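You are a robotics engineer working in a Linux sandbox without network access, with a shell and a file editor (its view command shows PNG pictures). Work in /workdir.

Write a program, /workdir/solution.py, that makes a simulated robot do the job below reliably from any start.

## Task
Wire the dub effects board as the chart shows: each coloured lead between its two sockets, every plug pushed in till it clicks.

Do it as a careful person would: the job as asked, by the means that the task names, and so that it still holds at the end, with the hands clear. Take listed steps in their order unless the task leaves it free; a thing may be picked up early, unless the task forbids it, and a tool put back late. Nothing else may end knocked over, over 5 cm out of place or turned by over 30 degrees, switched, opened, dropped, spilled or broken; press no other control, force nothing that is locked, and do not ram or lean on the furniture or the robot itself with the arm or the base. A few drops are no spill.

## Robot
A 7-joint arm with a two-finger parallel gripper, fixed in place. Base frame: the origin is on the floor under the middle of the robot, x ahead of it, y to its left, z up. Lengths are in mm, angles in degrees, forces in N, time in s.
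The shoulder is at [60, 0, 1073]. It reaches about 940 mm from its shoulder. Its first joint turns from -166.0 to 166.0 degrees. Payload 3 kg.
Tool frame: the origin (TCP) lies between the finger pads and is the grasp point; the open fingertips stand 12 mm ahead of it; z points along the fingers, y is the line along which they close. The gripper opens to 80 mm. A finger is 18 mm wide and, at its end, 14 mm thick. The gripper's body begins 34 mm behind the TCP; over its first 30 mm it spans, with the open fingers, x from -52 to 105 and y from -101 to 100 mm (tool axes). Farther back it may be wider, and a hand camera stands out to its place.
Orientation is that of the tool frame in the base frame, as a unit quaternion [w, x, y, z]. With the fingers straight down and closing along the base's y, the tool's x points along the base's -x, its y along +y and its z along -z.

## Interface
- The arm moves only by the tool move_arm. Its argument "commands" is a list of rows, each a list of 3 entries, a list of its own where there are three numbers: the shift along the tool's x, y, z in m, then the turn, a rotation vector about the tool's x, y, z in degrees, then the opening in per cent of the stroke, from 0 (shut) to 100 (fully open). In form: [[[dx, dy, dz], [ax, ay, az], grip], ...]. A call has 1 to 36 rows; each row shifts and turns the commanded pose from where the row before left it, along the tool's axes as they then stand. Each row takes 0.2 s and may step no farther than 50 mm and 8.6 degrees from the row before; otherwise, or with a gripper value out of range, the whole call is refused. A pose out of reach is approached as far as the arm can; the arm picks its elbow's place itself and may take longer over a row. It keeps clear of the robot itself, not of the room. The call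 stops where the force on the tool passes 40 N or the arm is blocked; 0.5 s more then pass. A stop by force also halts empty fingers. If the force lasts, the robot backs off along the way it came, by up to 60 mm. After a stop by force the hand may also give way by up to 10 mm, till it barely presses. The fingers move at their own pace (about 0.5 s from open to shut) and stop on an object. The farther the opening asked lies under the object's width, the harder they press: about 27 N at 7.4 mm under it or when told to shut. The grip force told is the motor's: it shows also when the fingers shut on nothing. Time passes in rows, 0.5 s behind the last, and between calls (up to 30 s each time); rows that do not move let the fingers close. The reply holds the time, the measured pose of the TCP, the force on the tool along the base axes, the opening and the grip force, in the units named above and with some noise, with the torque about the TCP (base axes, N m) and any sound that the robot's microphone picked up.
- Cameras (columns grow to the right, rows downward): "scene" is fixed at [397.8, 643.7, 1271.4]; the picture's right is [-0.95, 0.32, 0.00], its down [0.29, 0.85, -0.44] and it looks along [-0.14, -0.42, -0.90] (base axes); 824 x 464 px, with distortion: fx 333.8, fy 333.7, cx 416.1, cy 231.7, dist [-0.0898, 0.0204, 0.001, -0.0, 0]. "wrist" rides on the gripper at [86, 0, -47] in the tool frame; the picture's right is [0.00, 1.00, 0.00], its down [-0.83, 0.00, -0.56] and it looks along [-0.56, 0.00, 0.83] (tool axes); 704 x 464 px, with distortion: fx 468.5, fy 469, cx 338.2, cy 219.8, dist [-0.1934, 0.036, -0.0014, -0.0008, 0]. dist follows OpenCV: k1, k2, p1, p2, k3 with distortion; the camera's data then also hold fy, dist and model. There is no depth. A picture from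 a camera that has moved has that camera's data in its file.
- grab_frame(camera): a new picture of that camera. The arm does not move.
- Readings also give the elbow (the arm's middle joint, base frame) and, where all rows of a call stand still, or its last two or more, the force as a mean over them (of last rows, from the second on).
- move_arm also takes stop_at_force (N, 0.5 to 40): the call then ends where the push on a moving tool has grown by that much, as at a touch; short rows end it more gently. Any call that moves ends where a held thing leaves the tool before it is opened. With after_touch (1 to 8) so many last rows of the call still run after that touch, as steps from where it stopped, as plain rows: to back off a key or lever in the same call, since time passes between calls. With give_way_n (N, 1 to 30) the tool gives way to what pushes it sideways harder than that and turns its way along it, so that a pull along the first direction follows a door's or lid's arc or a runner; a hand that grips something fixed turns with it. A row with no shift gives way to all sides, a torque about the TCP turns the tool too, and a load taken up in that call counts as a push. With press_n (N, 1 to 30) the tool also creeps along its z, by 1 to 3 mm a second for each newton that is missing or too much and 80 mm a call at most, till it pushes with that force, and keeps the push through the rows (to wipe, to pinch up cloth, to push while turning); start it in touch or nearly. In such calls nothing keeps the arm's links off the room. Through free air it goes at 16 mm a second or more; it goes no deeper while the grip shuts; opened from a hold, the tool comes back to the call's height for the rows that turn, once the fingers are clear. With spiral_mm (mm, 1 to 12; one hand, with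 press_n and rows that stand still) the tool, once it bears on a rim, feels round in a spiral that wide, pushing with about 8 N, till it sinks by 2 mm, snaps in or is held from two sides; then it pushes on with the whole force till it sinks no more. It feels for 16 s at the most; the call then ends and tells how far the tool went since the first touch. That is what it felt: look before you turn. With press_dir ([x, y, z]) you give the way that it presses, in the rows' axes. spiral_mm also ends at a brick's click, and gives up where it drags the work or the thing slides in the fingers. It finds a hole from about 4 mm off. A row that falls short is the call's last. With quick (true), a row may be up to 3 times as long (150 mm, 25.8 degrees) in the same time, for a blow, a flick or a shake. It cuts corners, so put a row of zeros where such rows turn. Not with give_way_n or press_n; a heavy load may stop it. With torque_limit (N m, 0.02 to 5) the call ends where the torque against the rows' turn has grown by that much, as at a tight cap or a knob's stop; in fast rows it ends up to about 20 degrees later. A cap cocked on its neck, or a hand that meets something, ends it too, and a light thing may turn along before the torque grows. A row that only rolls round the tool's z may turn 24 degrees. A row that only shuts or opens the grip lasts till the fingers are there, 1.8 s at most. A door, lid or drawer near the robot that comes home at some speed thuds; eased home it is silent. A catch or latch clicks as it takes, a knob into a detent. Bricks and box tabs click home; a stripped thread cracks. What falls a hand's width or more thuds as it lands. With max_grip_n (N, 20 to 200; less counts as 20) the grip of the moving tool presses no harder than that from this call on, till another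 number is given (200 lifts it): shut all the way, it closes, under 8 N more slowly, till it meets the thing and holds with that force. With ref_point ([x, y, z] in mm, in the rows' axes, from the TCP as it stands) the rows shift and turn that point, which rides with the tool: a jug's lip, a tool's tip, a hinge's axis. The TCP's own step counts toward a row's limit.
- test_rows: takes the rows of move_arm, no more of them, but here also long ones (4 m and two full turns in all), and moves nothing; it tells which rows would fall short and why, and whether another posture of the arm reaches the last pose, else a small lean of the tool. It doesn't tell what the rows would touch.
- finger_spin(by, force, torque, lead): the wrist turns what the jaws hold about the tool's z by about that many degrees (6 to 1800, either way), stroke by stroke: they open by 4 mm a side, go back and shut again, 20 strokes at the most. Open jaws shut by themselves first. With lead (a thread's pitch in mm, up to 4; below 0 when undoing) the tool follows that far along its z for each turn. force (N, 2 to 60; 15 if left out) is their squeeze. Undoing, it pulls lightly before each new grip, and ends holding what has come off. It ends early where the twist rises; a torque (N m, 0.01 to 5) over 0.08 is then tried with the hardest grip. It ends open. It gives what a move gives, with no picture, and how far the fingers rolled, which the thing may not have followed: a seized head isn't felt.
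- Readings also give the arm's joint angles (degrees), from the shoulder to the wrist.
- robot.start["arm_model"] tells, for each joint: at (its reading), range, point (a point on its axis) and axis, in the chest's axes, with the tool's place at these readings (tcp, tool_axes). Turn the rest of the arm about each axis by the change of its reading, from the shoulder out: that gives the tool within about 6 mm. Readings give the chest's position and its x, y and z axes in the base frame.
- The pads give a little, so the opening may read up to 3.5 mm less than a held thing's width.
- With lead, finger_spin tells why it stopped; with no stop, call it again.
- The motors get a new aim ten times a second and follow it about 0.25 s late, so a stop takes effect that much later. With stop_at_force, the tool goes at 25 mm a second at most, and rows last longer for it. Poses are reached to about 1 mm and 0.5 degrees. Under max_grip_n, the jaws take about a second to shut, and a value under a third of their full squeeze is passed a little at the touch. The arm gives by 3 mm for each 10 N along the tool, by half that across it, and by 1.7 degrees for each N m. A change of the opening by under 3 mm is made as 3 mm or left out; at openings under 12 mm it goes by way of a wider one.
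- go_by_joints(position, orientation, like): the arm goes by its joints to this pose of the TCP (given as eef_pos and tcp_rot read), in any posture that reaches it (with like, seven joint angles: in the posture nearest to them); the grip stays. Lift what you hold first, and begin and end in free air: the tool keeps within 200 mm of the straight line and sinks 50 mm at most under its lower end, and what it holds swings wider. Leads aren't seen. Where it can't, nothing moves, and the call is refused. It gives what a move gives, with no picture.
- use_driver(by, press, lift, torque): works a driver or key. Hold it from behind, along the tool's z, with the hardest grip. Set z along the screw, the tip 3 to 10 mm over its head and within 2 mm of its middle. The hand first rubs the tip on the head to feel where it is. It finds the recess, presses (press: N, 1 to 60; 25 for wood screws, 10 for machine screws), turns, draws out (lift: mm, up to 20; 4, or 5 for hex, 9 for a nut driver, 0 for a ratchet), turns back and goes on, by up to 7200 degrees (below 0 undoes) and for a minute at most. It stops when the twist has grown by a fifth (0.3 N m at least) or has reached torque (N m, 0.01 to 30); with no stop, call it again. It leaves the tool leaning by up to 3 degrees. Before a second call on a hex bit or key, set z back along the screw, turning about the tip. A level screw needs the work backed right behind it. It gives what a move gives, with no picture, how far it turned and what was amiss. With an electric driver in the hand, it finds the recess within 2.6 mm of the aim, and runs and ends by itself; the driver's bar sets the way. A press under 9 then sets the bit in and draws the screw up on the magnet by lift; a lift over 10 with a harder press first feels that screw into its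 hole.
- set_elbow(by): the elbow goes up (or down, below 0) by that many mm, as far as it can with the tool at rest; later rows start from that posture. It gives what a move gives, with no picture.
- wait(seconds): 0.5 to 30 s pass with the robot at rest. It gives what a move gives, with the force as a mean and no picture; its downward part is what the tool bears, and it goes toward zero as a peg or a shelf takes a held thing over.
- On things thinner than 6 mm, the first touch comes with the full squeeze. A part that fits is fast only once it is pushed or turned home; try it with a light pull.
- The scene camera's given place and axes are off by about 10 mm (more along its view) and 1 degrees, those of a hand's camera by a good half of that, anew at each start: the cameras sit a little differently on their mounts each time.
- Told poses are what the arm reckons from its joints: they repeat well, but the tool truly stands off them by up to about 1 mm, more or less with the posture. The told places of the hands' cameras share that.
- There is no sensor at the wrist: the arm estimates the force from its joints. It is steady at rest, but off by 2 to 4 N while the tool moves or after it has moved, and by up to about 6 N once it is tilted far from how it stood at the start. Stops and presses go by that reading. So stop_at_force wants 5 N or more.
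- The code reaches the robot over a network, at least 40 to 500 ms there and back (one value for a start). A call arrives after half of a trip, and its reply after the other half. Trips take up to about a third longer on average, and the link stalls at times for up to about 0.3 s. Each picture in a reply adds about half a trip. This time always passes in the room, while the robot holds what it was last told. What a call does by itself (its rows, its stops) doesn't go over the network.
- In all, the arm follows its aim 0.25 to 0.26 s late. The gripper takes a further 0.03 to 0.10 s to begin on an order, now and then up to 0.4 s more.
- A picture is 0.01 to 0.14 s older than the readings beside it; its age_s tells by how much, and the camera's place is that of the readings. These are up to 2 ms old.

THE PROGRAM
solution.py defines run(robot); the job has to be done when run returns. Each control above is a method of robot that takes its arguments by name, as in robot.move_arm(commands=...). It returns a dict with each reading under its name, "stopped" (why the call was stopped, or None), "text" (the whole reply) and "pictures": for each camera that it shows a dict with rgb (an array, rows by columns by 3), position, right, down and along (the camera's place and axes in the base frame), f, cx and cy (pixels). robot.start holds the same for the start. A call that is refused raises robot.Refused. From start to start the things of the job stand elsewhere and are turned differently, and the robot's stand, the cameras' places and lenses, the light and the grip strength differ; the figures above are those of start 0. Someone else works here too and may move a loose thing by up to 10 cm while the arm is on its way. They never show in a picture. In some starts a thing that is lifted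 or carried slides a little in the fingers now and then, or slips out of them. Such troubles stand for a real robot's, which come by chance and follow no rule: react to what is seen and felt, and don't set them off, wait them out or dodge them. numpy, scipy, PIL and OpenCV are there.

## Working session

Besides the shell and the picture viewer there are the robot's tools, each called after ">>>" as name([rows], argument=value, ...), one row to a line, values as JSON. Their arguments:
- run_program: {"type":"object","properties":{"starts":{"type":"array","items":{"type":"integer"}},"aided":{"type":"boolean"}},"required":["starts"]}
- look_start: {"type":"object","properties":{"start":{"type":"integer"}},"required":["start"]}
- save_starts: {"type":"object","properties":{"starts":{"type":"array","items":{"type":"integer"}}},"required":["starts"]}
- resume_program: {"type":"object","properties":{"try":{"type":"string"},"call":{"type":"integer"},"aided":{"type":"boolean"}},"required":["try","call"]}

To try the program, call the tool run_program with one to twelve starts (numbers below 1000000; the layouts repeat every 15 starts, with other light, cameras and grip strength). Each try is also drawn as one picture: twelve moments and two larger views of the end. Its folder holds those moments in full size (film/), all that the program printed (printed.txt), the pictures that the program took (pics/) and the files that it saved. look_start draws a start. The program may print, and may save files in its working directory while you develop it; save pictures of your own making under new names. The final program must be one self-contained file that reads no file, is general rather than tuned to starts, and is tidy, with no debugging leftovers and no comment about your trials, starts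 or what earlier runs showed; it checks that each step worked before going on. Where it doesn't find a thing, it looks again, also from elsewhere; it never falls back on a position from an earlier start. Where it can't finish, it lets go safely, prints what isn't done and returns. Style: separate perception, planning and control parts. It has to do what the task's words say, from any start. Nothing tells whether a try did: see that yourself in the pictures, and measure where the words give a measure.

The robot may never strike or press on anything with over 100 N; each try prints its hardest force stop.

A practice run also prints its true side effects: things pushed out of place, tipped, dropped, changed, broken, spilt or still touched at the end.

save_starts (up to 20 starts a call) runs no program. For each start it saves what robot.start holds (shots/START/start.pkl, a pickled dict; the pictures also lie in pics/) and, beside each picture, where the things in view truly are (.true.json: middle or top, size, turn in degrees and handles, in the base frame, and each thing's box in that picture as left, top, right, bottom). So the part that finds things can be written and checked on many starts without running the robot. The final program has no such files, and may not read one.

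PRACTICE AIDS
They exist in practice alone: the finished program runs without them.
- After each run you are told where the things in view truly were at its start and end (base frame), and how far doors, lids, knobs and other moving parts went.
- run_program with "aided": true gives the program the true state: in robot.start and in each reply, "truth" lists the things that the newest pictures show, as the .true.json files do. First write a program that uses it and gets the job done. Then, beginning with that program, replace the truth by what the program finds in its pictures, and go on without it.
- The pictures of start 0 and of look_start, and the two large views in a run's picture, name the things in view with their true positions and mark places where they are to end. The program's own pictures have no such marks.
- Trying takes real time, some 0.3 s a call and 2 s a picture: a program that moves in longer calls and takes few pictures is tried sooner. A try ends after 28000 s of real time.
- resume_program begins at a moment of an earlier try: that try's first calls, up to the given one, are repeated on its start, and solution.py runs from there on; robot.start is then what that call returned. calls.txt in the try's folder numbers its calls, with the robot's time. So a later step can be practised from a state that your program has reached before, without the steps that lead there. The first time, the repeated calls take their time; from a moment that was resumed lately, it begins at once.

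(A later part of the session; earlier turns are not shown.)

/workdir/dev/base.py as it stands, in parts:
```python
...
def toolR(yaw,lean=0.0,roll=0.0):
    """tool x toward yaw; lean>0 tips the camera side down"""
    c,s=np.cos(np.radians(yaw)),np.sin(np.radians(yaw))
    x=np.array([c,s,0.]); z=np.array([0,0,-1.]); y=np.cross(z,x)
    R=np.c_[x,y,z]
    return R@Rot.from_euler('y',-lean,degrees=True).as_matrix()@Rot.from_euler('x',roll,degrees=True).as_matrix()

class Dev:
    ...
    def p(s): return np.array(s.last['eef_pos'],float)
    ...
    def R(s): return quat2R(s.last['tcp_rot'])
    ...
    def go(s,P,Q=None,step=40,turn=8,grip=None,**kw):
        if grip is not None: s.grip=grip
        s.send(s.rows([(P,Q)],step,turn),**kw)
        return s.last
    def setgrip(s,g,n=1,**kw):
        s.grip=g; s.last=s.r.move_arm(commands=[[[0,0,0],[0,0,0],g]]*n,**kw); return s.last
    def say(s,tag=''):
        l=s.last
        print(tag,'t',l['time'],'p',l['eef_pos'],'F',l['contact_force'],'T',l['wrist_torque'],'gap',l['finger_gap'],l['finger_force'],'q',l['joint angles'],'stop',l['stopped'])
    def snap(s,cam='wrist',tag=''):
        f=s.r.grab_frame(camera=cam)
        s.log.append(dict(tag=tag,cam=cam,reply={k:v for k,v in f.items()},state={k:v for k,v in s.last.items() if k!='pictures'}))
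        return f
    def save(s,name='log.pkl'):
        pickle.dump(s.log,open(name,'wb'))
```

>>> run_program(starts=[0], aided=true)

```text
start 0: the program ran to its end; ended at 45 s after 31 calls; force stops 0; side effects: none; picture: runs/003_start0/film.png
truly, at the start (base frame, mm): green patch lead middle [153.0, 749.0, 733.0]; green plug middle [38.0, 724.0, 737.0], turned -68.0 degrees; green plug middle [53.0, 687.0, 737.0], turned -68.0 degrees; white patch lead middle [246.0, 746.0, 733.0]; white plug middle [143.0, 688.0, 737.0], turned -51.0 degrees; white plug middle [168.0, 657.0, 737.0], turned -51.0 degrees; red patch lead middle [309.0, 645.0, 733.0]; red plug middle [207.0, 616.0, 737.0], turned -80.0 degrees; red plug middle [213.0, 577.0, 737.0], turned -80.0 degrees; blue patch lead middle [596.0, 309.0, 733.0]; blue plug middle [508.0, 231.0, 737.0], turned -37.0 degrees; blue plug middle [539.0, 206.0, 737.0], turned -38.0 degrees; yellow patch lead middle [659.0, 202.0, 733.0]; yellow plug middle [558.0, 143.0, 737.0], turned -50.0 degrees; yellow plug middle [583.0, 112.0, 737.0], turned -50.0 degrees
truly, at the end (base frame, mm): blue patch lead middle [596.0, 309.0, 733.0]; blue plug middle [508.0, 231.0, 737.0], turned -37.0 degrees; blue plug middle [539.0, 206.0, 737.0], turned -38.0 degrees; yellow patch lead middle [659.0, 202.0, 733.0]; yellow plug middle [558.0, 143.0, 737.0], turned -50.0 degrees; yellow plug middle [583.0, 112.0, 737.0], turned -50.0 degrees; patch chart middle [601.0, 780.0, 863.0], turned -43.0 degrees
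, 'chest axes', 'truth', 'pictures'])
time: 2.4
eef_pos: [429.4, 462.8, 1013.0]
tcp_rot: [-0.268, -0.39, 0.873, -0.118]
contact_force: [0.2, 0.0, 1.2]
wrist_torque: [-0.08, -0.03, 0.15]
finger_gap: 80.1
finger_force: 0.1
joint angles: [58.6, 34.6, -10.8, 75.8, 6.2, 104.2, -0.7]
elbow: [202.2, 202.0, 1286.8]
joints allow a turn about the tool's z of: [130.0, -220.0]
chest position: [-0.2, 0.1, 1073.1]
chest axes: [[1.0, -0.0001, 0.0], [0.0001, 1.0, 0.0], [0.0, 0.0, 1.0]]
taken
l t 4.3 p [363.1, 522.9, 902.5] F [0.1, 0.3, 1.4] T [-0.1, -0.02, 0.13] gap 80.1 0.0 q [62.8, 42.6, -6.6, 78.7, 9.2, 92.9, 6.2] stop None
r t 6.5 p [496.6, 402.1, 903.2] F [0.3, 1.0, 0.7] T [-0.16, 0.06, 0.19] gap 80.1 0.0 q [53.3, 40.9, -12.9, 82.3, 4.4, 91.3, -8.2] stop None
l2 t 8.9 p [299.1, 454.8, 922.1] F [1.6, 0.8, -0.5] T [-0.23, -0.1, 0.0] gap 80.1 0.1 q [68.3, 7.1, -6.0, 134.1, 1.0, 38.8, 13.8] stop None
r2 t 11.1 p [434.9, 333.0, 921.1] F [0.4, 1.2, 0.0] T [-0.13, -0.12, 0.01] gap 80.1 0.0 q [55.2, 5.6, -13.5, 136.5, 2.3, 38.2, -8.1] stop None
front t 13.1 p [308.5, 328.6, 974.7] F [1.3, -1.0, 0.8] T [0.0, 0.1, 0.01] gap 80.1 0.1 q [61.2, -19.3, -9.0, 158.0, -7.1, 31.1, 10.0] stop None
chart t 15.0 p [409.7, 440.4, 1023.2] F [0.6, -1.0, 0.8] T [-0.13, 0.03, -0.18] gap 80.1 0.0 q [60.3, -2.4, -9.0, 138.1, -5.2, 19.8, 8.1] stop None
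s1 t 17.8 p [319.5, 447.4, 970.5] F [1.5, 1.1, 0.7] T [-0.12, 0.18, 0.0] gap 80.1 0.1 q [61.8, 2.3, -1.8, 132.0, -0.4, 45.4, 72.5] stop None
s2 t 22.0 p [425.8, 352.1, 970.2] F [-0.8, 1.8, 1.0] T [-0.31, -0.2, -0.07] gap 80.1 0.1 q [49.6, 1.0, -5.8, 133.5, 0.8, 45.5, -65.0] stop None
s3 t 24.1 p [322.0, 487.1, 928.6] F [1.3, 0.0, 0.6] T [-0.04, -0.09, -0.02] gap 80.1 0.1 q [64.6, 12.1, -2.8, 125.6, 0.4, 42.6, -66.2] stop None
s4 t 29.2 p [466.2, 359.0, 929.2] F [-0.1, 0.0, 0.5] T [-0.3, 0.02, -0.02] gap 80.1 0.0 q [65.8, 11.3, -24.5, 128.2, 7.9, 41.6, 67.5] stop None
hand t 31.3 p [339.6, 470.3, 1019.8] F [-0.4, -0.4, -0.4] T [0.04, -0.24, -0.14] gap 80.1 0.1 q [76.3, 3.3, -17.1, 122.4, 0.9, 54.7, 101.0] stop None
hand t 34.8 p [339.4, 470.3, 1018.9] F [0.5, 0.1, 1.0] T [-0.07, -0.05, 0.07] gap 80.1 0.0 q [70.9, 3.2, -11.8, 122.7, 0.7, 54.2, 10.2] stop None
hand t 38.3 p [340.8, 469.8, 1020.5] F [0.4, 0.3, 0.0] T [-0.1, -0.06, -0.08] gap 80.1 0.1 q [65.9, 3.1, -6.9, 122.6, 0.6, 54.4, -78.9] stop None
hand t 44.5 p [399.8, 529.9, 1117.4] F [1.3, 1.1, 0.6] T [-0.07, 0.16, -0.08] gap 80.1 0.1 q [70.8, 55.4, -16.1, 28.7, -14.8, 132.1, 43.2] stop None
```

```bash
cd /workdir; ls -R runs/003_start0 | head -80; head -c 1200 runs/003_start0/printed.txt; cat runs/003_start0/calls.txt | head -5
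```

```text
runs/003_start0:
calls.txt
film
film.png
log.pkl
pics
printed.txt
solution.py

runs/003_start0/film:
00_0s.png
01_7s.png
02_13s.png
03_22s.png
04_29s.png
05_32s.png
06_32s.png
07_35s.png
08_39s.png
09_44s.png
10_45s.png
11_45s.png

runs/003_start0/pics:
000_scene.json
000_scene.png
000_wrist.json
000_wrist.png
002_wrist.json
002_wrist.png
004_wrist.json
004_wrist.png
007_wrist.json
007_wrist.png
009_wrist.json
009_wrist.png
011_wrist.json
011_wrist.png
014_wrist.json
014_wrist.png
016_wrist.json
016_wrist.png
018_wrist.json
018_wrist.png
021_wrist.json
021_wrist.png
023_wrist.json
023_wrist.png
026_wrist.json
026_wrist.png
028_scene.json
028_scene.png
030_scene.json
030_scene.png
032_scene.json
032_scene.png
036_scene.json
036_scene.png
['Refused', 'start']
top t 2.4 p [429.4, 462.8, 1013.0] F [0.2, 0.0, 1.2] T [-0.08, -0.03, 0.15] gap 80.1 0.1 q [58.6, 34.6, -10.8, 75.8, 6.2, 104.2, -0.7] stop None
dict_keys(['stopped', 'text', 'taken', 'truth', 'pictures'])
dict_keys(['stopped', 'text', 'time', 'eef_pos', 'tcp_rot', 'contact_force', 'wrist_torque', 'finger_gap', 'finger_force', 'joint angles', 'elbow', "joints allow a turn about the tool's z of", 'chest position', 'chest axes', 'truth', 'pictures'])
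time: 2.4
eef_pos: [429.4, 462.8, 1013.0]
tcp_rot: [-0.268, -0.39, 0.873, -0.118]
contact_force: [0.2, 0.0, 1.2]
wrist_torque: [-0.08, -0.03, 0.15]
finger_gap: 80.1
finger_force: 0.1
joint angles: [58.6, 34.6, -10.8, 75.8, 6.2, 104.2, -0.7]
elbow: [202.2, 202.0, 1286.8]
joints allow a turn about the tool's z of: [130.0, -220.0]
chest position: [-0.2, 0.1, 1073.1]
chest axes: [[1.0, -0.0001, 0.0], [0.0001, 1.0, 0.0], [0.0, 0.0, 1.0]]
taken
l t 4.3 p [363.1, 522.9, 902.5] F [0.1, 0.3, 1.4] T [-0.1, -0.02, 0.13] gap 80.1 0.0 q [62.8, 42.6, -6.6, 78.7, 9.2, 92.9, 6.2] stop None
r t 6.5 p [496.6, 402.1, 903.2] F [0.3, 1.0, 0.7] T [-0.16, 0.06, 0.19] gap 80.1 0.0 q [53.3, 40.9, -12.9, 82.3, 4.4, 91.3, -8.2] stop None
l2 t 1 2.4 s move_arm
2 2.6 s grab_frame
3 4.3 s move_arm
4 4.5 s grab_frame
5 6.5 s move_arm
```

View /workdir/runs/003_start0/film.png

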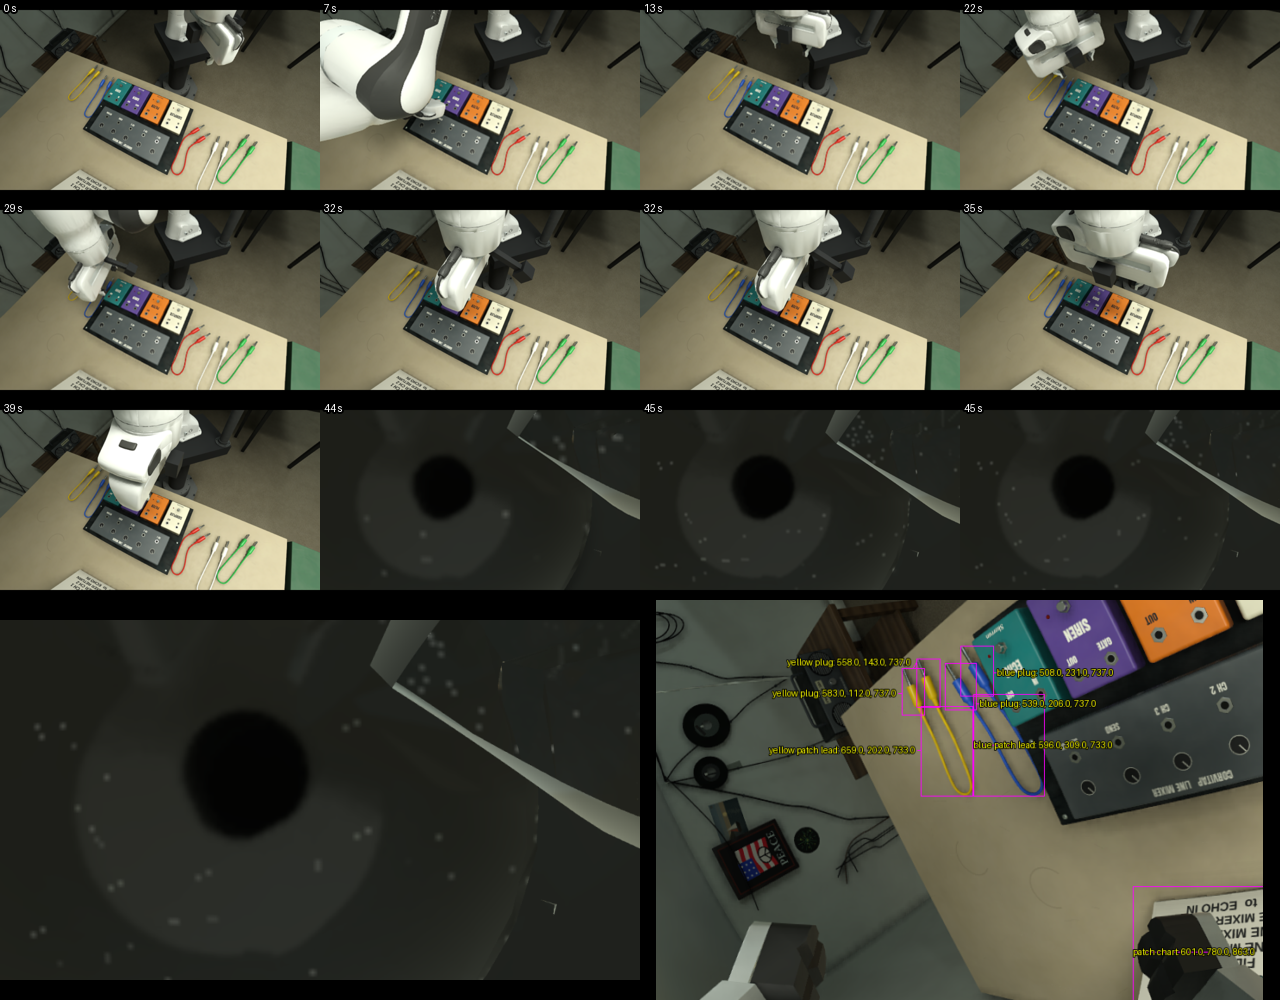

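```bash
cd /workdir; cat > dev/mont.py <<'EOF'
import cv2,numpy as np,sys
def mont(ims,cols,out,scale=1.0,labels=None):
    h=max(i.shape[0] for i in ims); w=max(i.shape[1] for i in ims)
    rows=(len(ims)+cols-1)//cols
    M=np.zeros((rows*h,cols*w,3),np.uint8)
    for k,i in enumerate(ims):
        i=i.copy()
        if labels: cv2.putText(i,str(labels[k]),(5,22),0,0.7,(0,255,255),2)
        r,c=divmod(k,cols); M[r*h:r*h+i.shape[0],c*w:c*w+i.shape[1]]=i
    if scale!=1: M=cv2.resize(M,None,fx=scale,fy=scale,interpolation=cv2.INTER_AREA if scale<1 else cv2.INTER_CUBIC)
    cv2.imwrite(out,M)
if __name__=='__main__':
    out,cols,scale=sys.argv[1],int(sys.argv[2]),float(sys.argv[3]); fs=sys.argv[4:]
    mont([cv2.imread(f) for f in fs],cols,out,scale,[f.split('/')[-1][:-4] for f in fs])
EOF
P=runs/003_start0/pics; python3 dev/mont.py tmp/a.png 2 1 $P/002_wrist.png $P/004_wrist.png $P/009_wrist.png $P/016_wrist.png
python3 -c "
import cv2,sys; sys.path.insert(0,'dev'); from mont import mont
mont([cv2.imread('$P/%03d_scene.png'%k)[0:300,250:620] for k in (28,30,32)],3,'tmp/b.png',1.5)"
```

```text
(no output)
```

View /workdir/tmp/a.png

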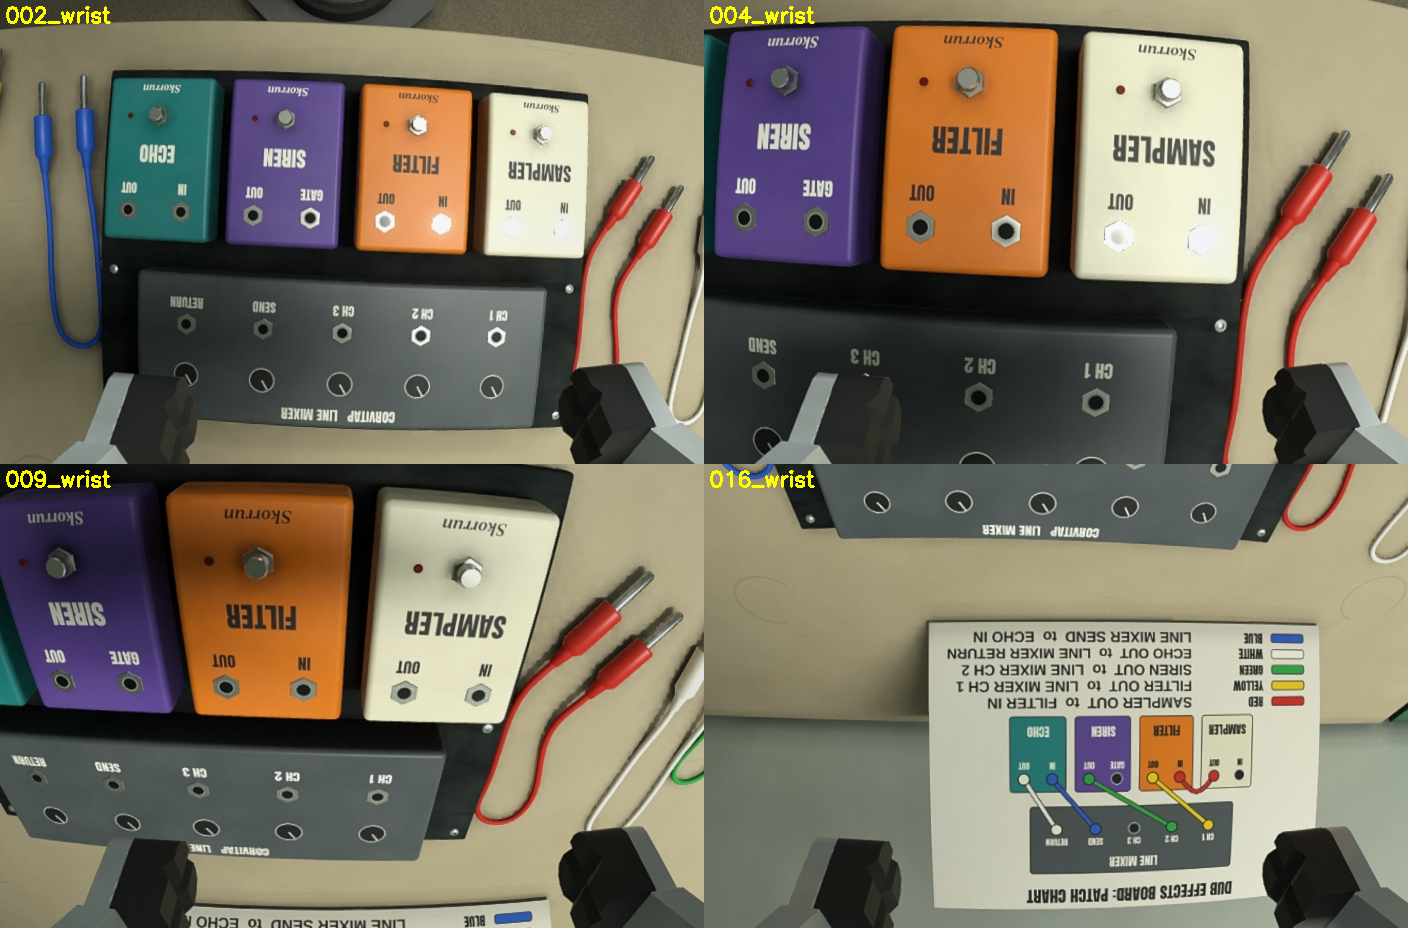

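View /workdir/tmp/b.png

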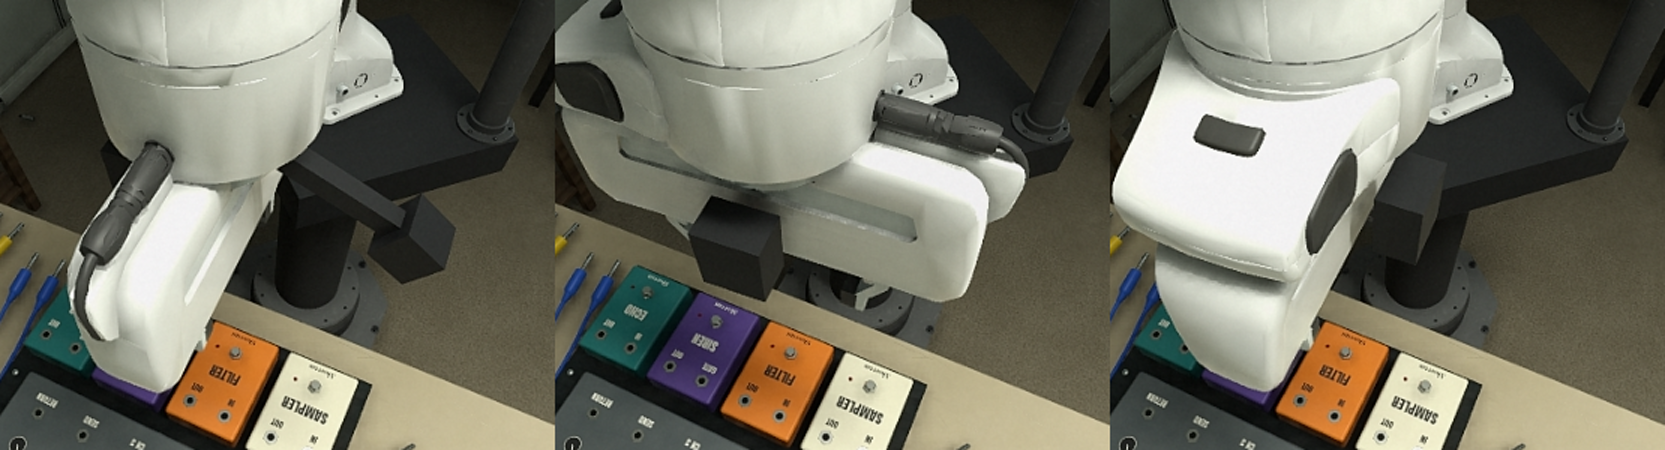

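```bash
cd /workdir; cat > dev/cam.py <<'EOF'
import numpy as np, cv2, pickle, json
from scipy.spatial.transform import Rotation as Rot
np.set_printoptions(precision=2, suppress=True, linewidth=160)
def quat2R(q): return Rot.from_quat([q[1],q[2],q[3],q[0]]).as_matrix()
class Cam:
    def __init__(s,pic,corr=None):
        s.p=np.array(pic['position'],float)
        M=np.c_[pic['right'],pic['down'],pic['along']]; u,_,v=np.linalg.svd(M); s.R=u@v
        if corr is not None:
            s.p=s.p+s.R@corr[:3]; s.R=s.R@Rot.from_rotvec(corr[3:6]).as_matrix()
        s.K=np.array([[pic['f'],0,pic['cx']],[0,pic['fy'],pic['cy']],[0,0,1.]]); s.D=np.array(pic['dist'],float); s.rgb=pic.get('rgb')
    def proj(s,P):
        P=np.asarray(P,float); c=(P-s.p)@s.R; x=c[...,0]/c[...,2]; y=c[...,1]/c[...,2]
        k1,k2,p1,p2,k3=s.D; r2=x*x+y*y; g=1+k1*r2+k2*r2*r2+k3*r2**3
        xd=x*g+2*p1*x*y+p2*(r2+2*x*x); yd=y*g+p1*(r2+2*y*y)+2*p2*x*y
        return np.stack([s.K[0,0]*xd+s.K[0,2],s.K[1,1]*yd+s.K[1,2]],-1)
    def ray(s,uv):
        uv=np.asarray(uv,float).reshape(-1,1,2)
        n=cv2.undistortPointsIter(uv,s.K,s.D,None,None,(3,50,1e-9)).reshape(-1,2)
        d=np.c_[n,np.ones(len(n))]@s.R.T; return d/np.linalg.norm(d,axis=1,keepdims=True)
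    def onz(s,uv,z):
        d=s.ray(uv); return s.p+d*((z-s.p[2])/d[:,2])[:,None]
def tri(cams,uvs):
    A=np.zeros((3,3)); b=np.zeros(3)
    for c,uv in zip(cams,uvs):
        d=c.ray(uv)[0]; M=np.eye(3)-np.outer(d,d); A+=M; b+=M@c.p
    return np.linalg.solve(A,b)
EOF
cat > tmp/t1.py <<'EOF'
import sys; sys.path.insert(0,'dev')
from cam import *; from mont import mont
L=pickle.load(open('runs/003_start0/log.pkl','rb'))
ims=[]
def draw(pic,st,crop=None):
    c=Cam(pic); p=np.array(st['eef_pos']); R=quat2R(st['tcp_rot'])
    S=3
    im=cv2.resize(np.ascontiguousarray(pic['rgb'][...,::-1]),None,fx=S,fy=S,interpolation=cv2.INTER_CUBIC)
    im=(255*(im/255.)**0.6).astype(np.uint8)
    def box(lo,hi,col):
        C=np.array([[x,y,z] for x in (lo[0],hi[0]) for y in (lo[1],hi[1]) for z in (lo[2],hi[2])],float)
        uv=(c.proj(C@R.T+p)+.5)*S-.5
        for i in range(8):
            for b in (1,2,4):
                if i&b==0: cv2.line(im,tuple(uv[i].astype(int)),tuple(uv[i|b].astype(int)),col,1)
    box((-52,-16,-95),(-25,16,-55),(0,0,255)); box((-20,-100,-70),(20,100,-37),(0,255,0)); box((80,-14,-70),(105,14,-45),(255,0,0))
    m=(c.proj(p+R@[0,0,-50])*S).astype(int)
    x0=max(0,m[0]-330); y0=max(0,m[1]-250)
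    return im[y0:y0+480,x0:x0+660]
for l in L:
    if l['cam']=='scene' and len(ims)<3: ims.append(draw(l['reply']['pictures']['scene'],l['state']))
for s in (3,8,4):
    d=pickle.load(open(f'shots/{s}/start.pkl','rb')); ims.append(draw(d['pictures']['scene'],d))
mont(ims,3,'tmp/a.png')
EOF
python3 tmp/t1.py
```

```text
(no output)
```

View /workdir/tmp/a.png

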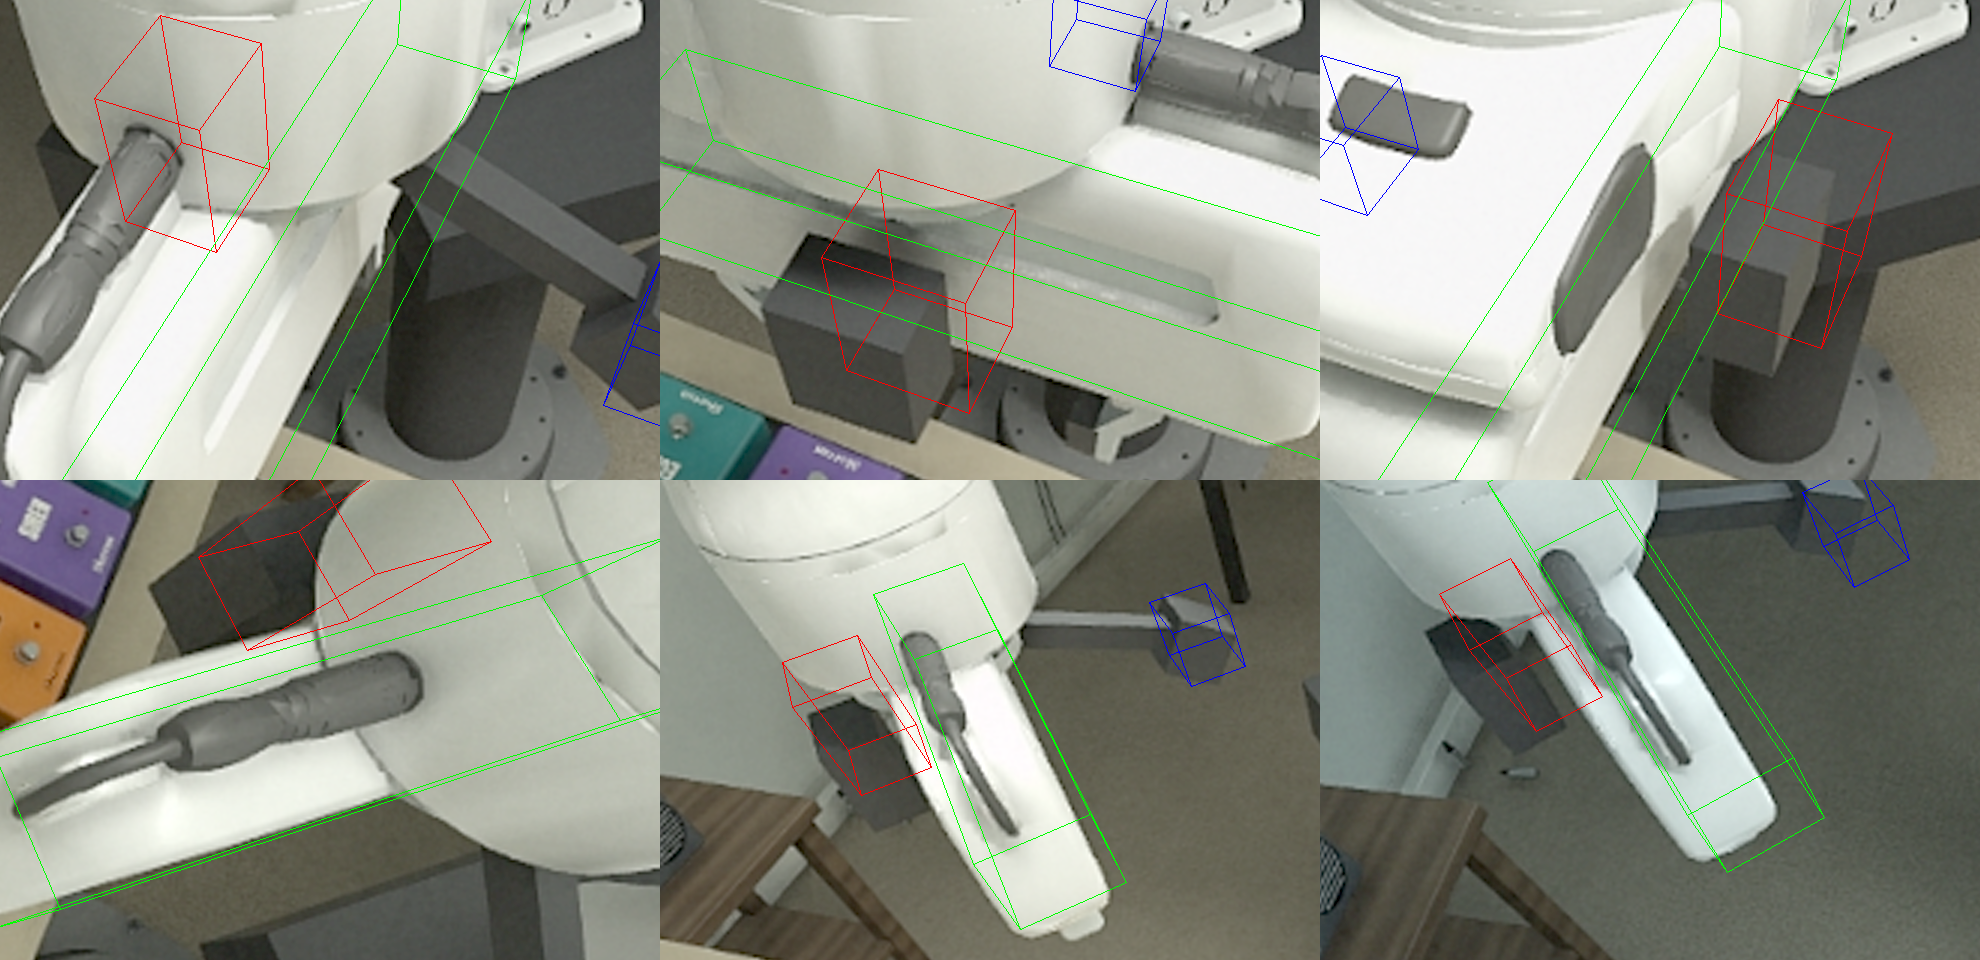

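```bash
cd /workdir; cat > tmp/t2.py <<'EOF'
import sys; sys.path.insert(0,'dev')
from cam import *; from mont import mont
from scipy.optimize import least_squares
L=[l for l in pickle.load(open('runs/003_start0/log.pkl','rb')) if l['cam']=='wrist']
pics=[l['reply']['pictures']['wrist'] for l in L]
for l,p in zip(L,pics):
    st=l['state']; R=quat2R(st['tcp_rot']); c=Cam(p)
    print(l['tag'],R.T@(c.p-st['eef_pos']),np.degrees(Rot.from_matrix(R.T@c.R).as_rotvec()),p['age_s'])
sift=cv2.SIFT_create(contrastThreshold=0.02)
F=[sift.detectAndCompute(cv2.cvtColor(cv2.resize(p['rgb'],None,fx=2,fy=2,interpolation=cv2.INTER_CUBIC),cv2.COLOR_RGB2GRAY),None) for p in pics]
M=[]
bf=cv2.BFMatcher()
for i in range(len(pics)):
    for j in range(i):
        ms=[m for m,n in bf.knnMatch(F[i][1],F[j][1],k=2) if m.distance<0.7*n.distance]
        a=np.array([F[i][0][m.queryIdx].pt for m in ms])/2-.375; b=np.array([F[j][0][m.trainIdx].pt for m in ms])/2-.375
        if len(ms)<5: continue
        ci,cj=Cam(pics[i]),Cam(pics[j])
        ok=np.linalg.norm(ci.onz(a,765)-cj.onz(b,765),axis=1)<50
        if ok.sum()>3: M.append((i,j,a[ok],b[ok]))
def res(x):
    C=[Cam(p,x) for p in pics]; r=[]
    for i,j,a,b in M:
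        da,db=C[i].ray(a),C[j].ray(b); n=np.cross(da,db); n/=np.linalg.norm(n,axis=1,keepdims=True)
        r.append(n@(C[i].p-C[j].p))
    return np.concatenate(r)
s=least_squares(res,np.zeros(6),loss='cauchy',f_scale=1,x_scale=[1,1,1,.003,.003,.003])
s=least_squares(res,s.x,loss='cauchy',f_scale=.3,x_scale=[1,1,1,.003,.003,.003])
r=res(s.x); print(len(r),np.median(abs(r)),s.x[:3],np.degrees(s.x[3:]))
np.save('tmp/corr0.npy',s.x)
C=[Cam(p,s.x) for p in pics]; P=[]
for i,j,a,b in M:
    for u,v in zip(a,b):
        if abs(C[i].ray(u)[0]@C[j].ray(v)[0])<0.95:
            X=tri([C[i],C[j]],[u,v])
            if np.linalg.norm(C[i].proj(X)-u)<.5: P.append(X)
P=np.array(P); h,e=np.histogram(P[:,2],np.arange(720,810,1)); print([(int(a),int(b)) for a,b in zip(e,h) if b])
az=np.radians(44.5); v=np.array([np.cos(az),np.sin(az),0]); u=np.array([v[1],-v[0],0])
def ortho(c,z,S=4):
    X,Y=np.meshgrid(np.arange(-200,200,1/S),np.arange(140,-140,-1/S))
    W=np.array([400,430,z])+X[...,None]*u+Y[...,None]*v
    m=c.proj(W).astype(np.float32); return cv2.remap(np.ascontiguousarray(c.rgb[...,::-1]),m[...,0],m[...,1],cv2.INTER_CUBIC)
cv2.imwrite('tmp/a.png',ortho(C[0],782))
EOF
python3 tmp/t2.py
```

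```text
top [ 85.75  -0.01 -46.93] [-26.63 -26.87  87.17] 0.046
l [ 86.46   0.4  -47.  ] [-26.72 -26.9   87.06] 0.019
r [ 86.18   0.75 -47.02] [-26.59 -26.83  87.14] 0.02
l2 [ 85.77  -0.07 -47.23] [-26.71 -26.83  87.03] 0.019
r2 [ 86.17   0.31 -47.34] [-26.7  -26.82  87.05] 0.027
front [ 86.55   0.21 -47.26] [-26.7  -26.84  86.98] 0.051
chart [ 86.16   0.25 -47.15] [-26.84 -26.93  86.88] 0.024
s1 [ 85.93  -0.59 -47.34] [-26.74 -26.78  86.95] 0.021
s2 [ 85.56   0.86 -47.55] [-26.62 -26.72  87.32] 0.05
s3 [ 85.75   0.07 -47.39] [-26.85 -26.72  87.12] 0.038
s4 [ 86.35  -0.37 -46.92] [-26.82 -26.91  86.88] 0.046
5212 0.2087982410150504 [-9.25  0.33  4.44] [-0.81  0.25  0.37]
[(728, 1), (729, 1), (730, 2), (732, 2), (734, 1), (735, 1), (736, 8), (738, 3), (739, 5), (740, 5), (741, 3), (742, 2), (743, 4), (744, 29), (745, 62), (746, 26), (747, 16), (748, 31), (749, 13), (750, 16), (751, 18), (752, 6), (753, 1), (754, 3), (755, 4), (756, 5), (757, 3), (758, 2), (759, 8), (760, 14), (761, 3), (762, 8), (763, 11), (764, 4), (765, 8), (766, 3), (767, 5), (768, 13), (769, 356), (770, 1638), (771, 236), (772, 19), (773, 2), (774, 8), (775, 4), (776, 1), (777, 5), (778, 8), (779, 1), (780, 4), (782, 1), (783, 3), (784, 7), (786, 1), (788, 1), (789, 2), (790, 3), (791, 3), (794, 1), (795, 2), (797, 1), (798, 5), (799, 3), (800, 4), (802, 2), (803, 4), (805, 2), (806, 2), (808, 1)]
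```

```bash
cd /workdir; cat > tmp/t3.py <<'EOF'
import sys; sys.path.insert(0,'dev')
from cam import *; from mont import mont
L=[l for l in pickle.load(open('runs/003_start0/log.pkl','rb')) if l['cam']=='wrist']
pics=[l['reply']['pictures']['wrist'] for l in L]
x=np.load('tmp/corr0.npy'); C=[Cam(p,x) for p in pics]
az=np.radians(44.5); v=np.array([np.cos(az),np.sin(az),0]); u=np.array([v[1],-v[0],0])
def ortho(c,z,S=4):
    X,Y=np.meshgrid(np.arange(-200,200,1/S),np.arange(140,-140,-1/S))
    W=np.array([400,430,z])+X[...,None]*u+Y[...,None]*v
    m=c.proj(W).astype(np.float32); return cv2.remap(np.ascontiguousarray(c.rgb[...,::-1]),m[...,0],m[...,1],cv2.INTER_CUBIC)
st=np.stack([ortho(C[k],770.4) for k in (0,5,7,8,3,4,9)]).astype(float); st[st.sum(-1)==0]=np.nan
cv2.imwrite('tmp/a.png',np.nan_to_num(np.nanmedian(st,0)).astype(np.uint8))
EOF
python3 tmp/t3.py 2>/dev/null
```

```text
(no output)
```

View /workdir/tmp/a.png

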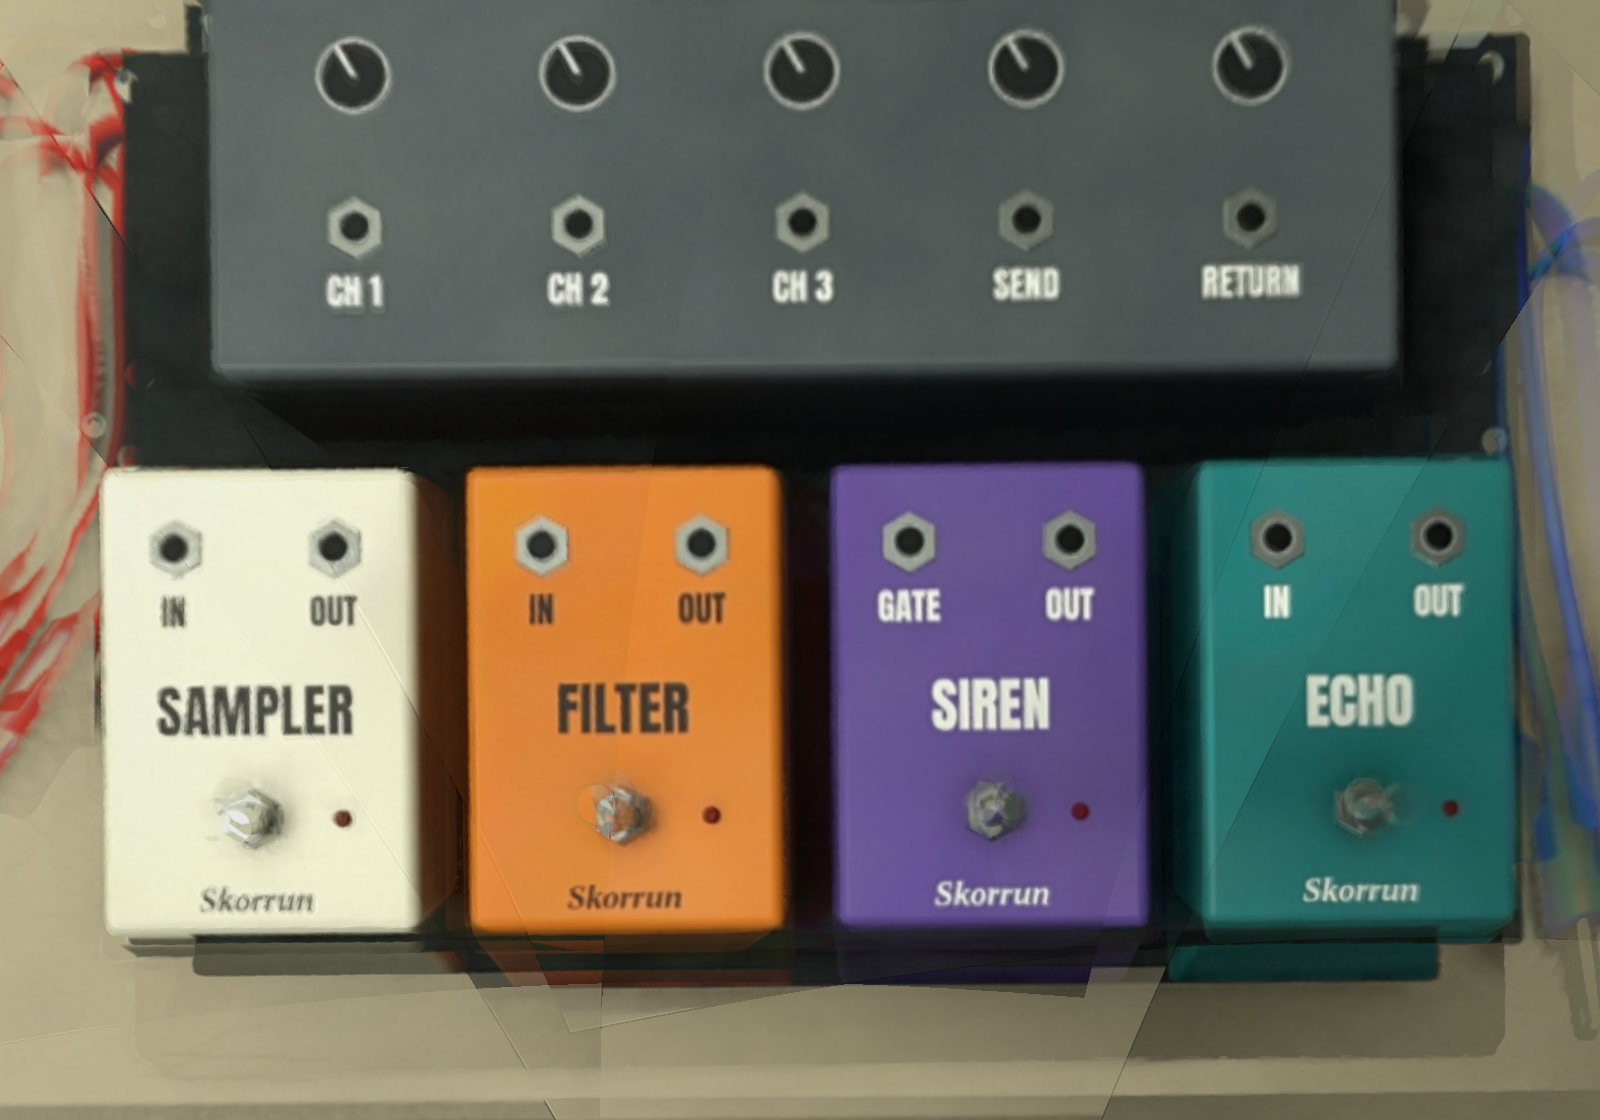

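```bash
cd /workdir; cat > tmp/t3.py <<'EOF'
import sys; sys.path.insert(0,'dev')
from cam import *; from mont import mont
L=[l for l in pickle.load(open('runs/003_start0/log.pkl','rb')) if l['cam']=='wrist']
pics=[l['reply']['pictures']['wrist'] for l in L]
x=np.load('tmp/corr0.npy'); C=[Cam(p,x) for p in pics]
def ortho(c,o,az,w,h,S):
    az=np.radians(az); u=np.array([np.cos(az),np.sin(az),0]); v=np.array([-u[1],u[0],0])
    X,Y=np.meshgrid(np.arange(-w,w,1/S),np.arange(h,-h,-1/S))
    W=np.array(o)+X[...,None]*u+Y[...,None]*v
    m=c.proj(W).astype(np.float32); im=cv2.remap(np.ascontiguousarray(c.rgb[...,::-1]),m[...,0],m[...,1],cv2.INTER_CUBIC)
    for k in range(-w,w,10): cv2.line(im,((k+w)*S,0),((k+w)*S,10 if k else 25),(255,0,0))
    return im
ims=[ortho(C[1],[213,577,737.4],10,60,16,10),ortho(C[3],[213,577,737.4],10,60,16,10),ortho(C[2],[508,231,737.4],53,60,16,10)]
mont(ims,1,'tmp/a.png')
az=np.radians(45); v=np.array([np.cos(az),np.sin(az),0]); u=np.array([v[1],-v[0],0])
O=np.array([400,430,0])+1.5*u+4.5*v; print('origin',O)
for k,uv in ((0,[(113,71),(587,95),(102,420)]),(5,[])):
    for q in uv:
        P=C[k].onz(q,734)[0]; print((P-O)@u,(P-O)@v)
EOF
python3 tmp/t3.py 2>/dev/null
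```

```text
origin [404.24 432.12   0.  ]
196.255162288467 -111.78606470895066
-195.76006211141015 -111.80367523548146
199.61729952494548 181.71879076916227
```

View /workdir/tmp/a.png

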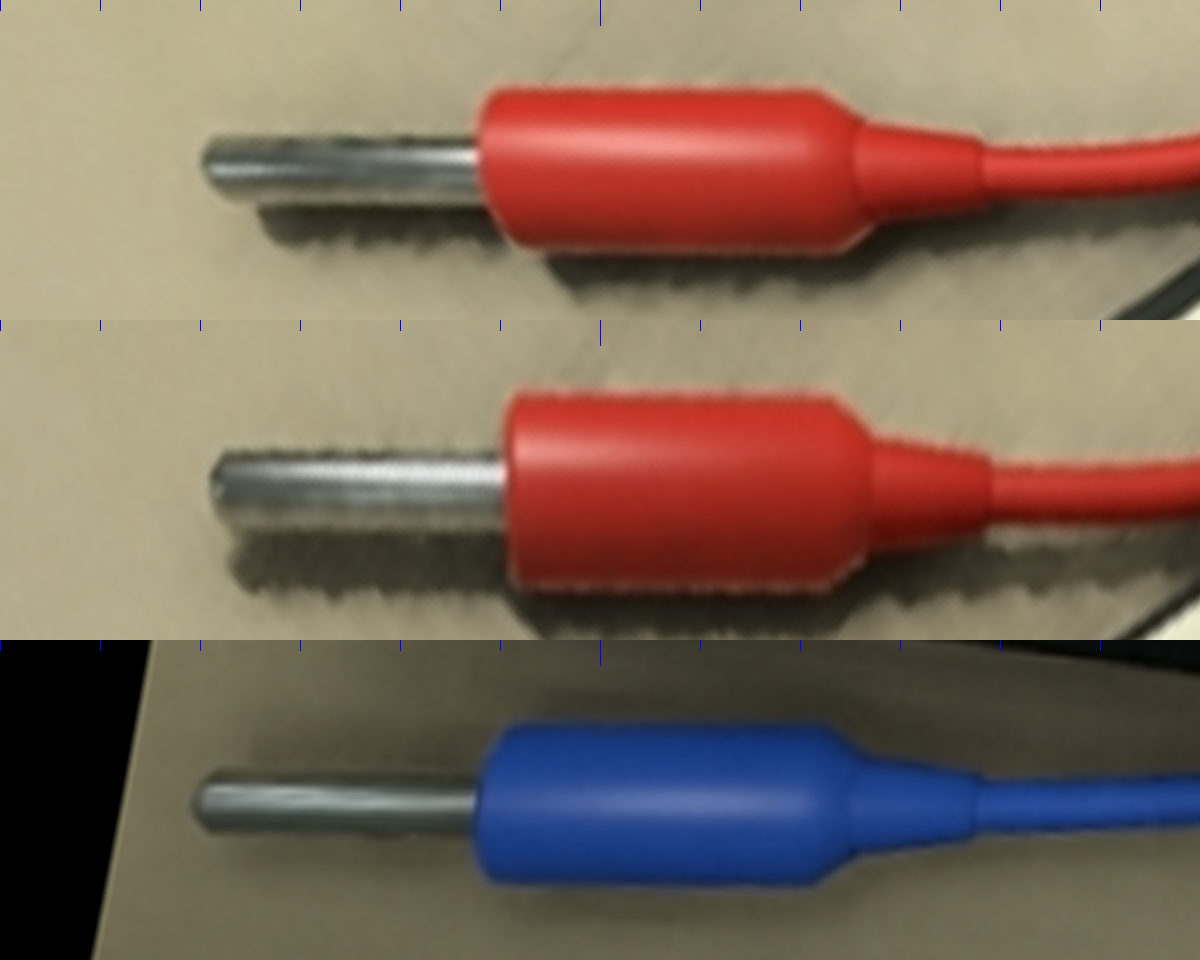

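```bash
cd /workdir; cat >> dev/base.py <<'EOF'
def dirv(a): return np.array([np.cos(np.radians(a)),np.sin(np.radians(a)),0.])
def truth(d,name,cam='scene'):
    f=d.snap(cam,name)
    for t in f['truth']:
        if name in t['name']: print('   ',{k:v for k,v in t.items() if k not in('box','size')})
    return f
EOF
cat > dev/e2.py <<'EOF'
def run(robot):
    d=Dev(robot)
    c=np.array([583,112,737.5]); a=dirv(220)
    R=toolR(220)
    G=c-a*7; G[2]=743.5
    d.go(G+[0,0,200],R,grip=38); d.go(G+[0,0,30],R); d.snap()
    d.go(G,R,step=10); d.say('down'); d.snap()
    d.setgrip(0); d.say('grip'); d.snap()
    d.go(G+[0,0,60],R,step=15); d.say('up'); d.snap(); truth(d,'yellow')
    d.go(G+[0,0,200],R,step=20); d.say('up'); d.snap(); truth(d,'yellow')
    d.go(G+[-100,100,380],R,step=20); d.say('up'); d.snap(); truth(d,'yellow')
    d.go(G+[-100,100,380],toolR(220,60),step=20); d.say('lean'); d.snap(); truth(d,'yellow')
    d.go(G+[0,0,380],R,step=20); d.go(G+[40,-50,200],R,step=20);  d.go(G+[0,0,2],R,step=15); d.setgrip(38); d.go(G+[0,0,100],R); truth(d,'yellow')
    # cord grasp on the blue one
    c=np.array([539,206,737.5]); a=dirv(232); R=toolR(232)
    G=c-a*(39+22); G[2]=742.8
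    d.go(G+[0,0,100],R,grip=30); d.go(G,R,step=15); d.say('down'); d.setgrip(0); d.say('grip'); d.snap()
    d.go(G+[0,0,100],R,step=15); d.say('up'); d.snap(); truth(d,'blue')
    d.go(G+[-60,0,330],R,step=20); d.say('up'); d.snap(); truth(d,'blue')
    d.go(G+[-60,0,330],toolR(232,30),step=20); d.say('up'); d.snap(); truth(d,'blue')
    d.save()
EOF
cat dev/base.py dev/e2.py > solution.py
```

```text
(no output)
```

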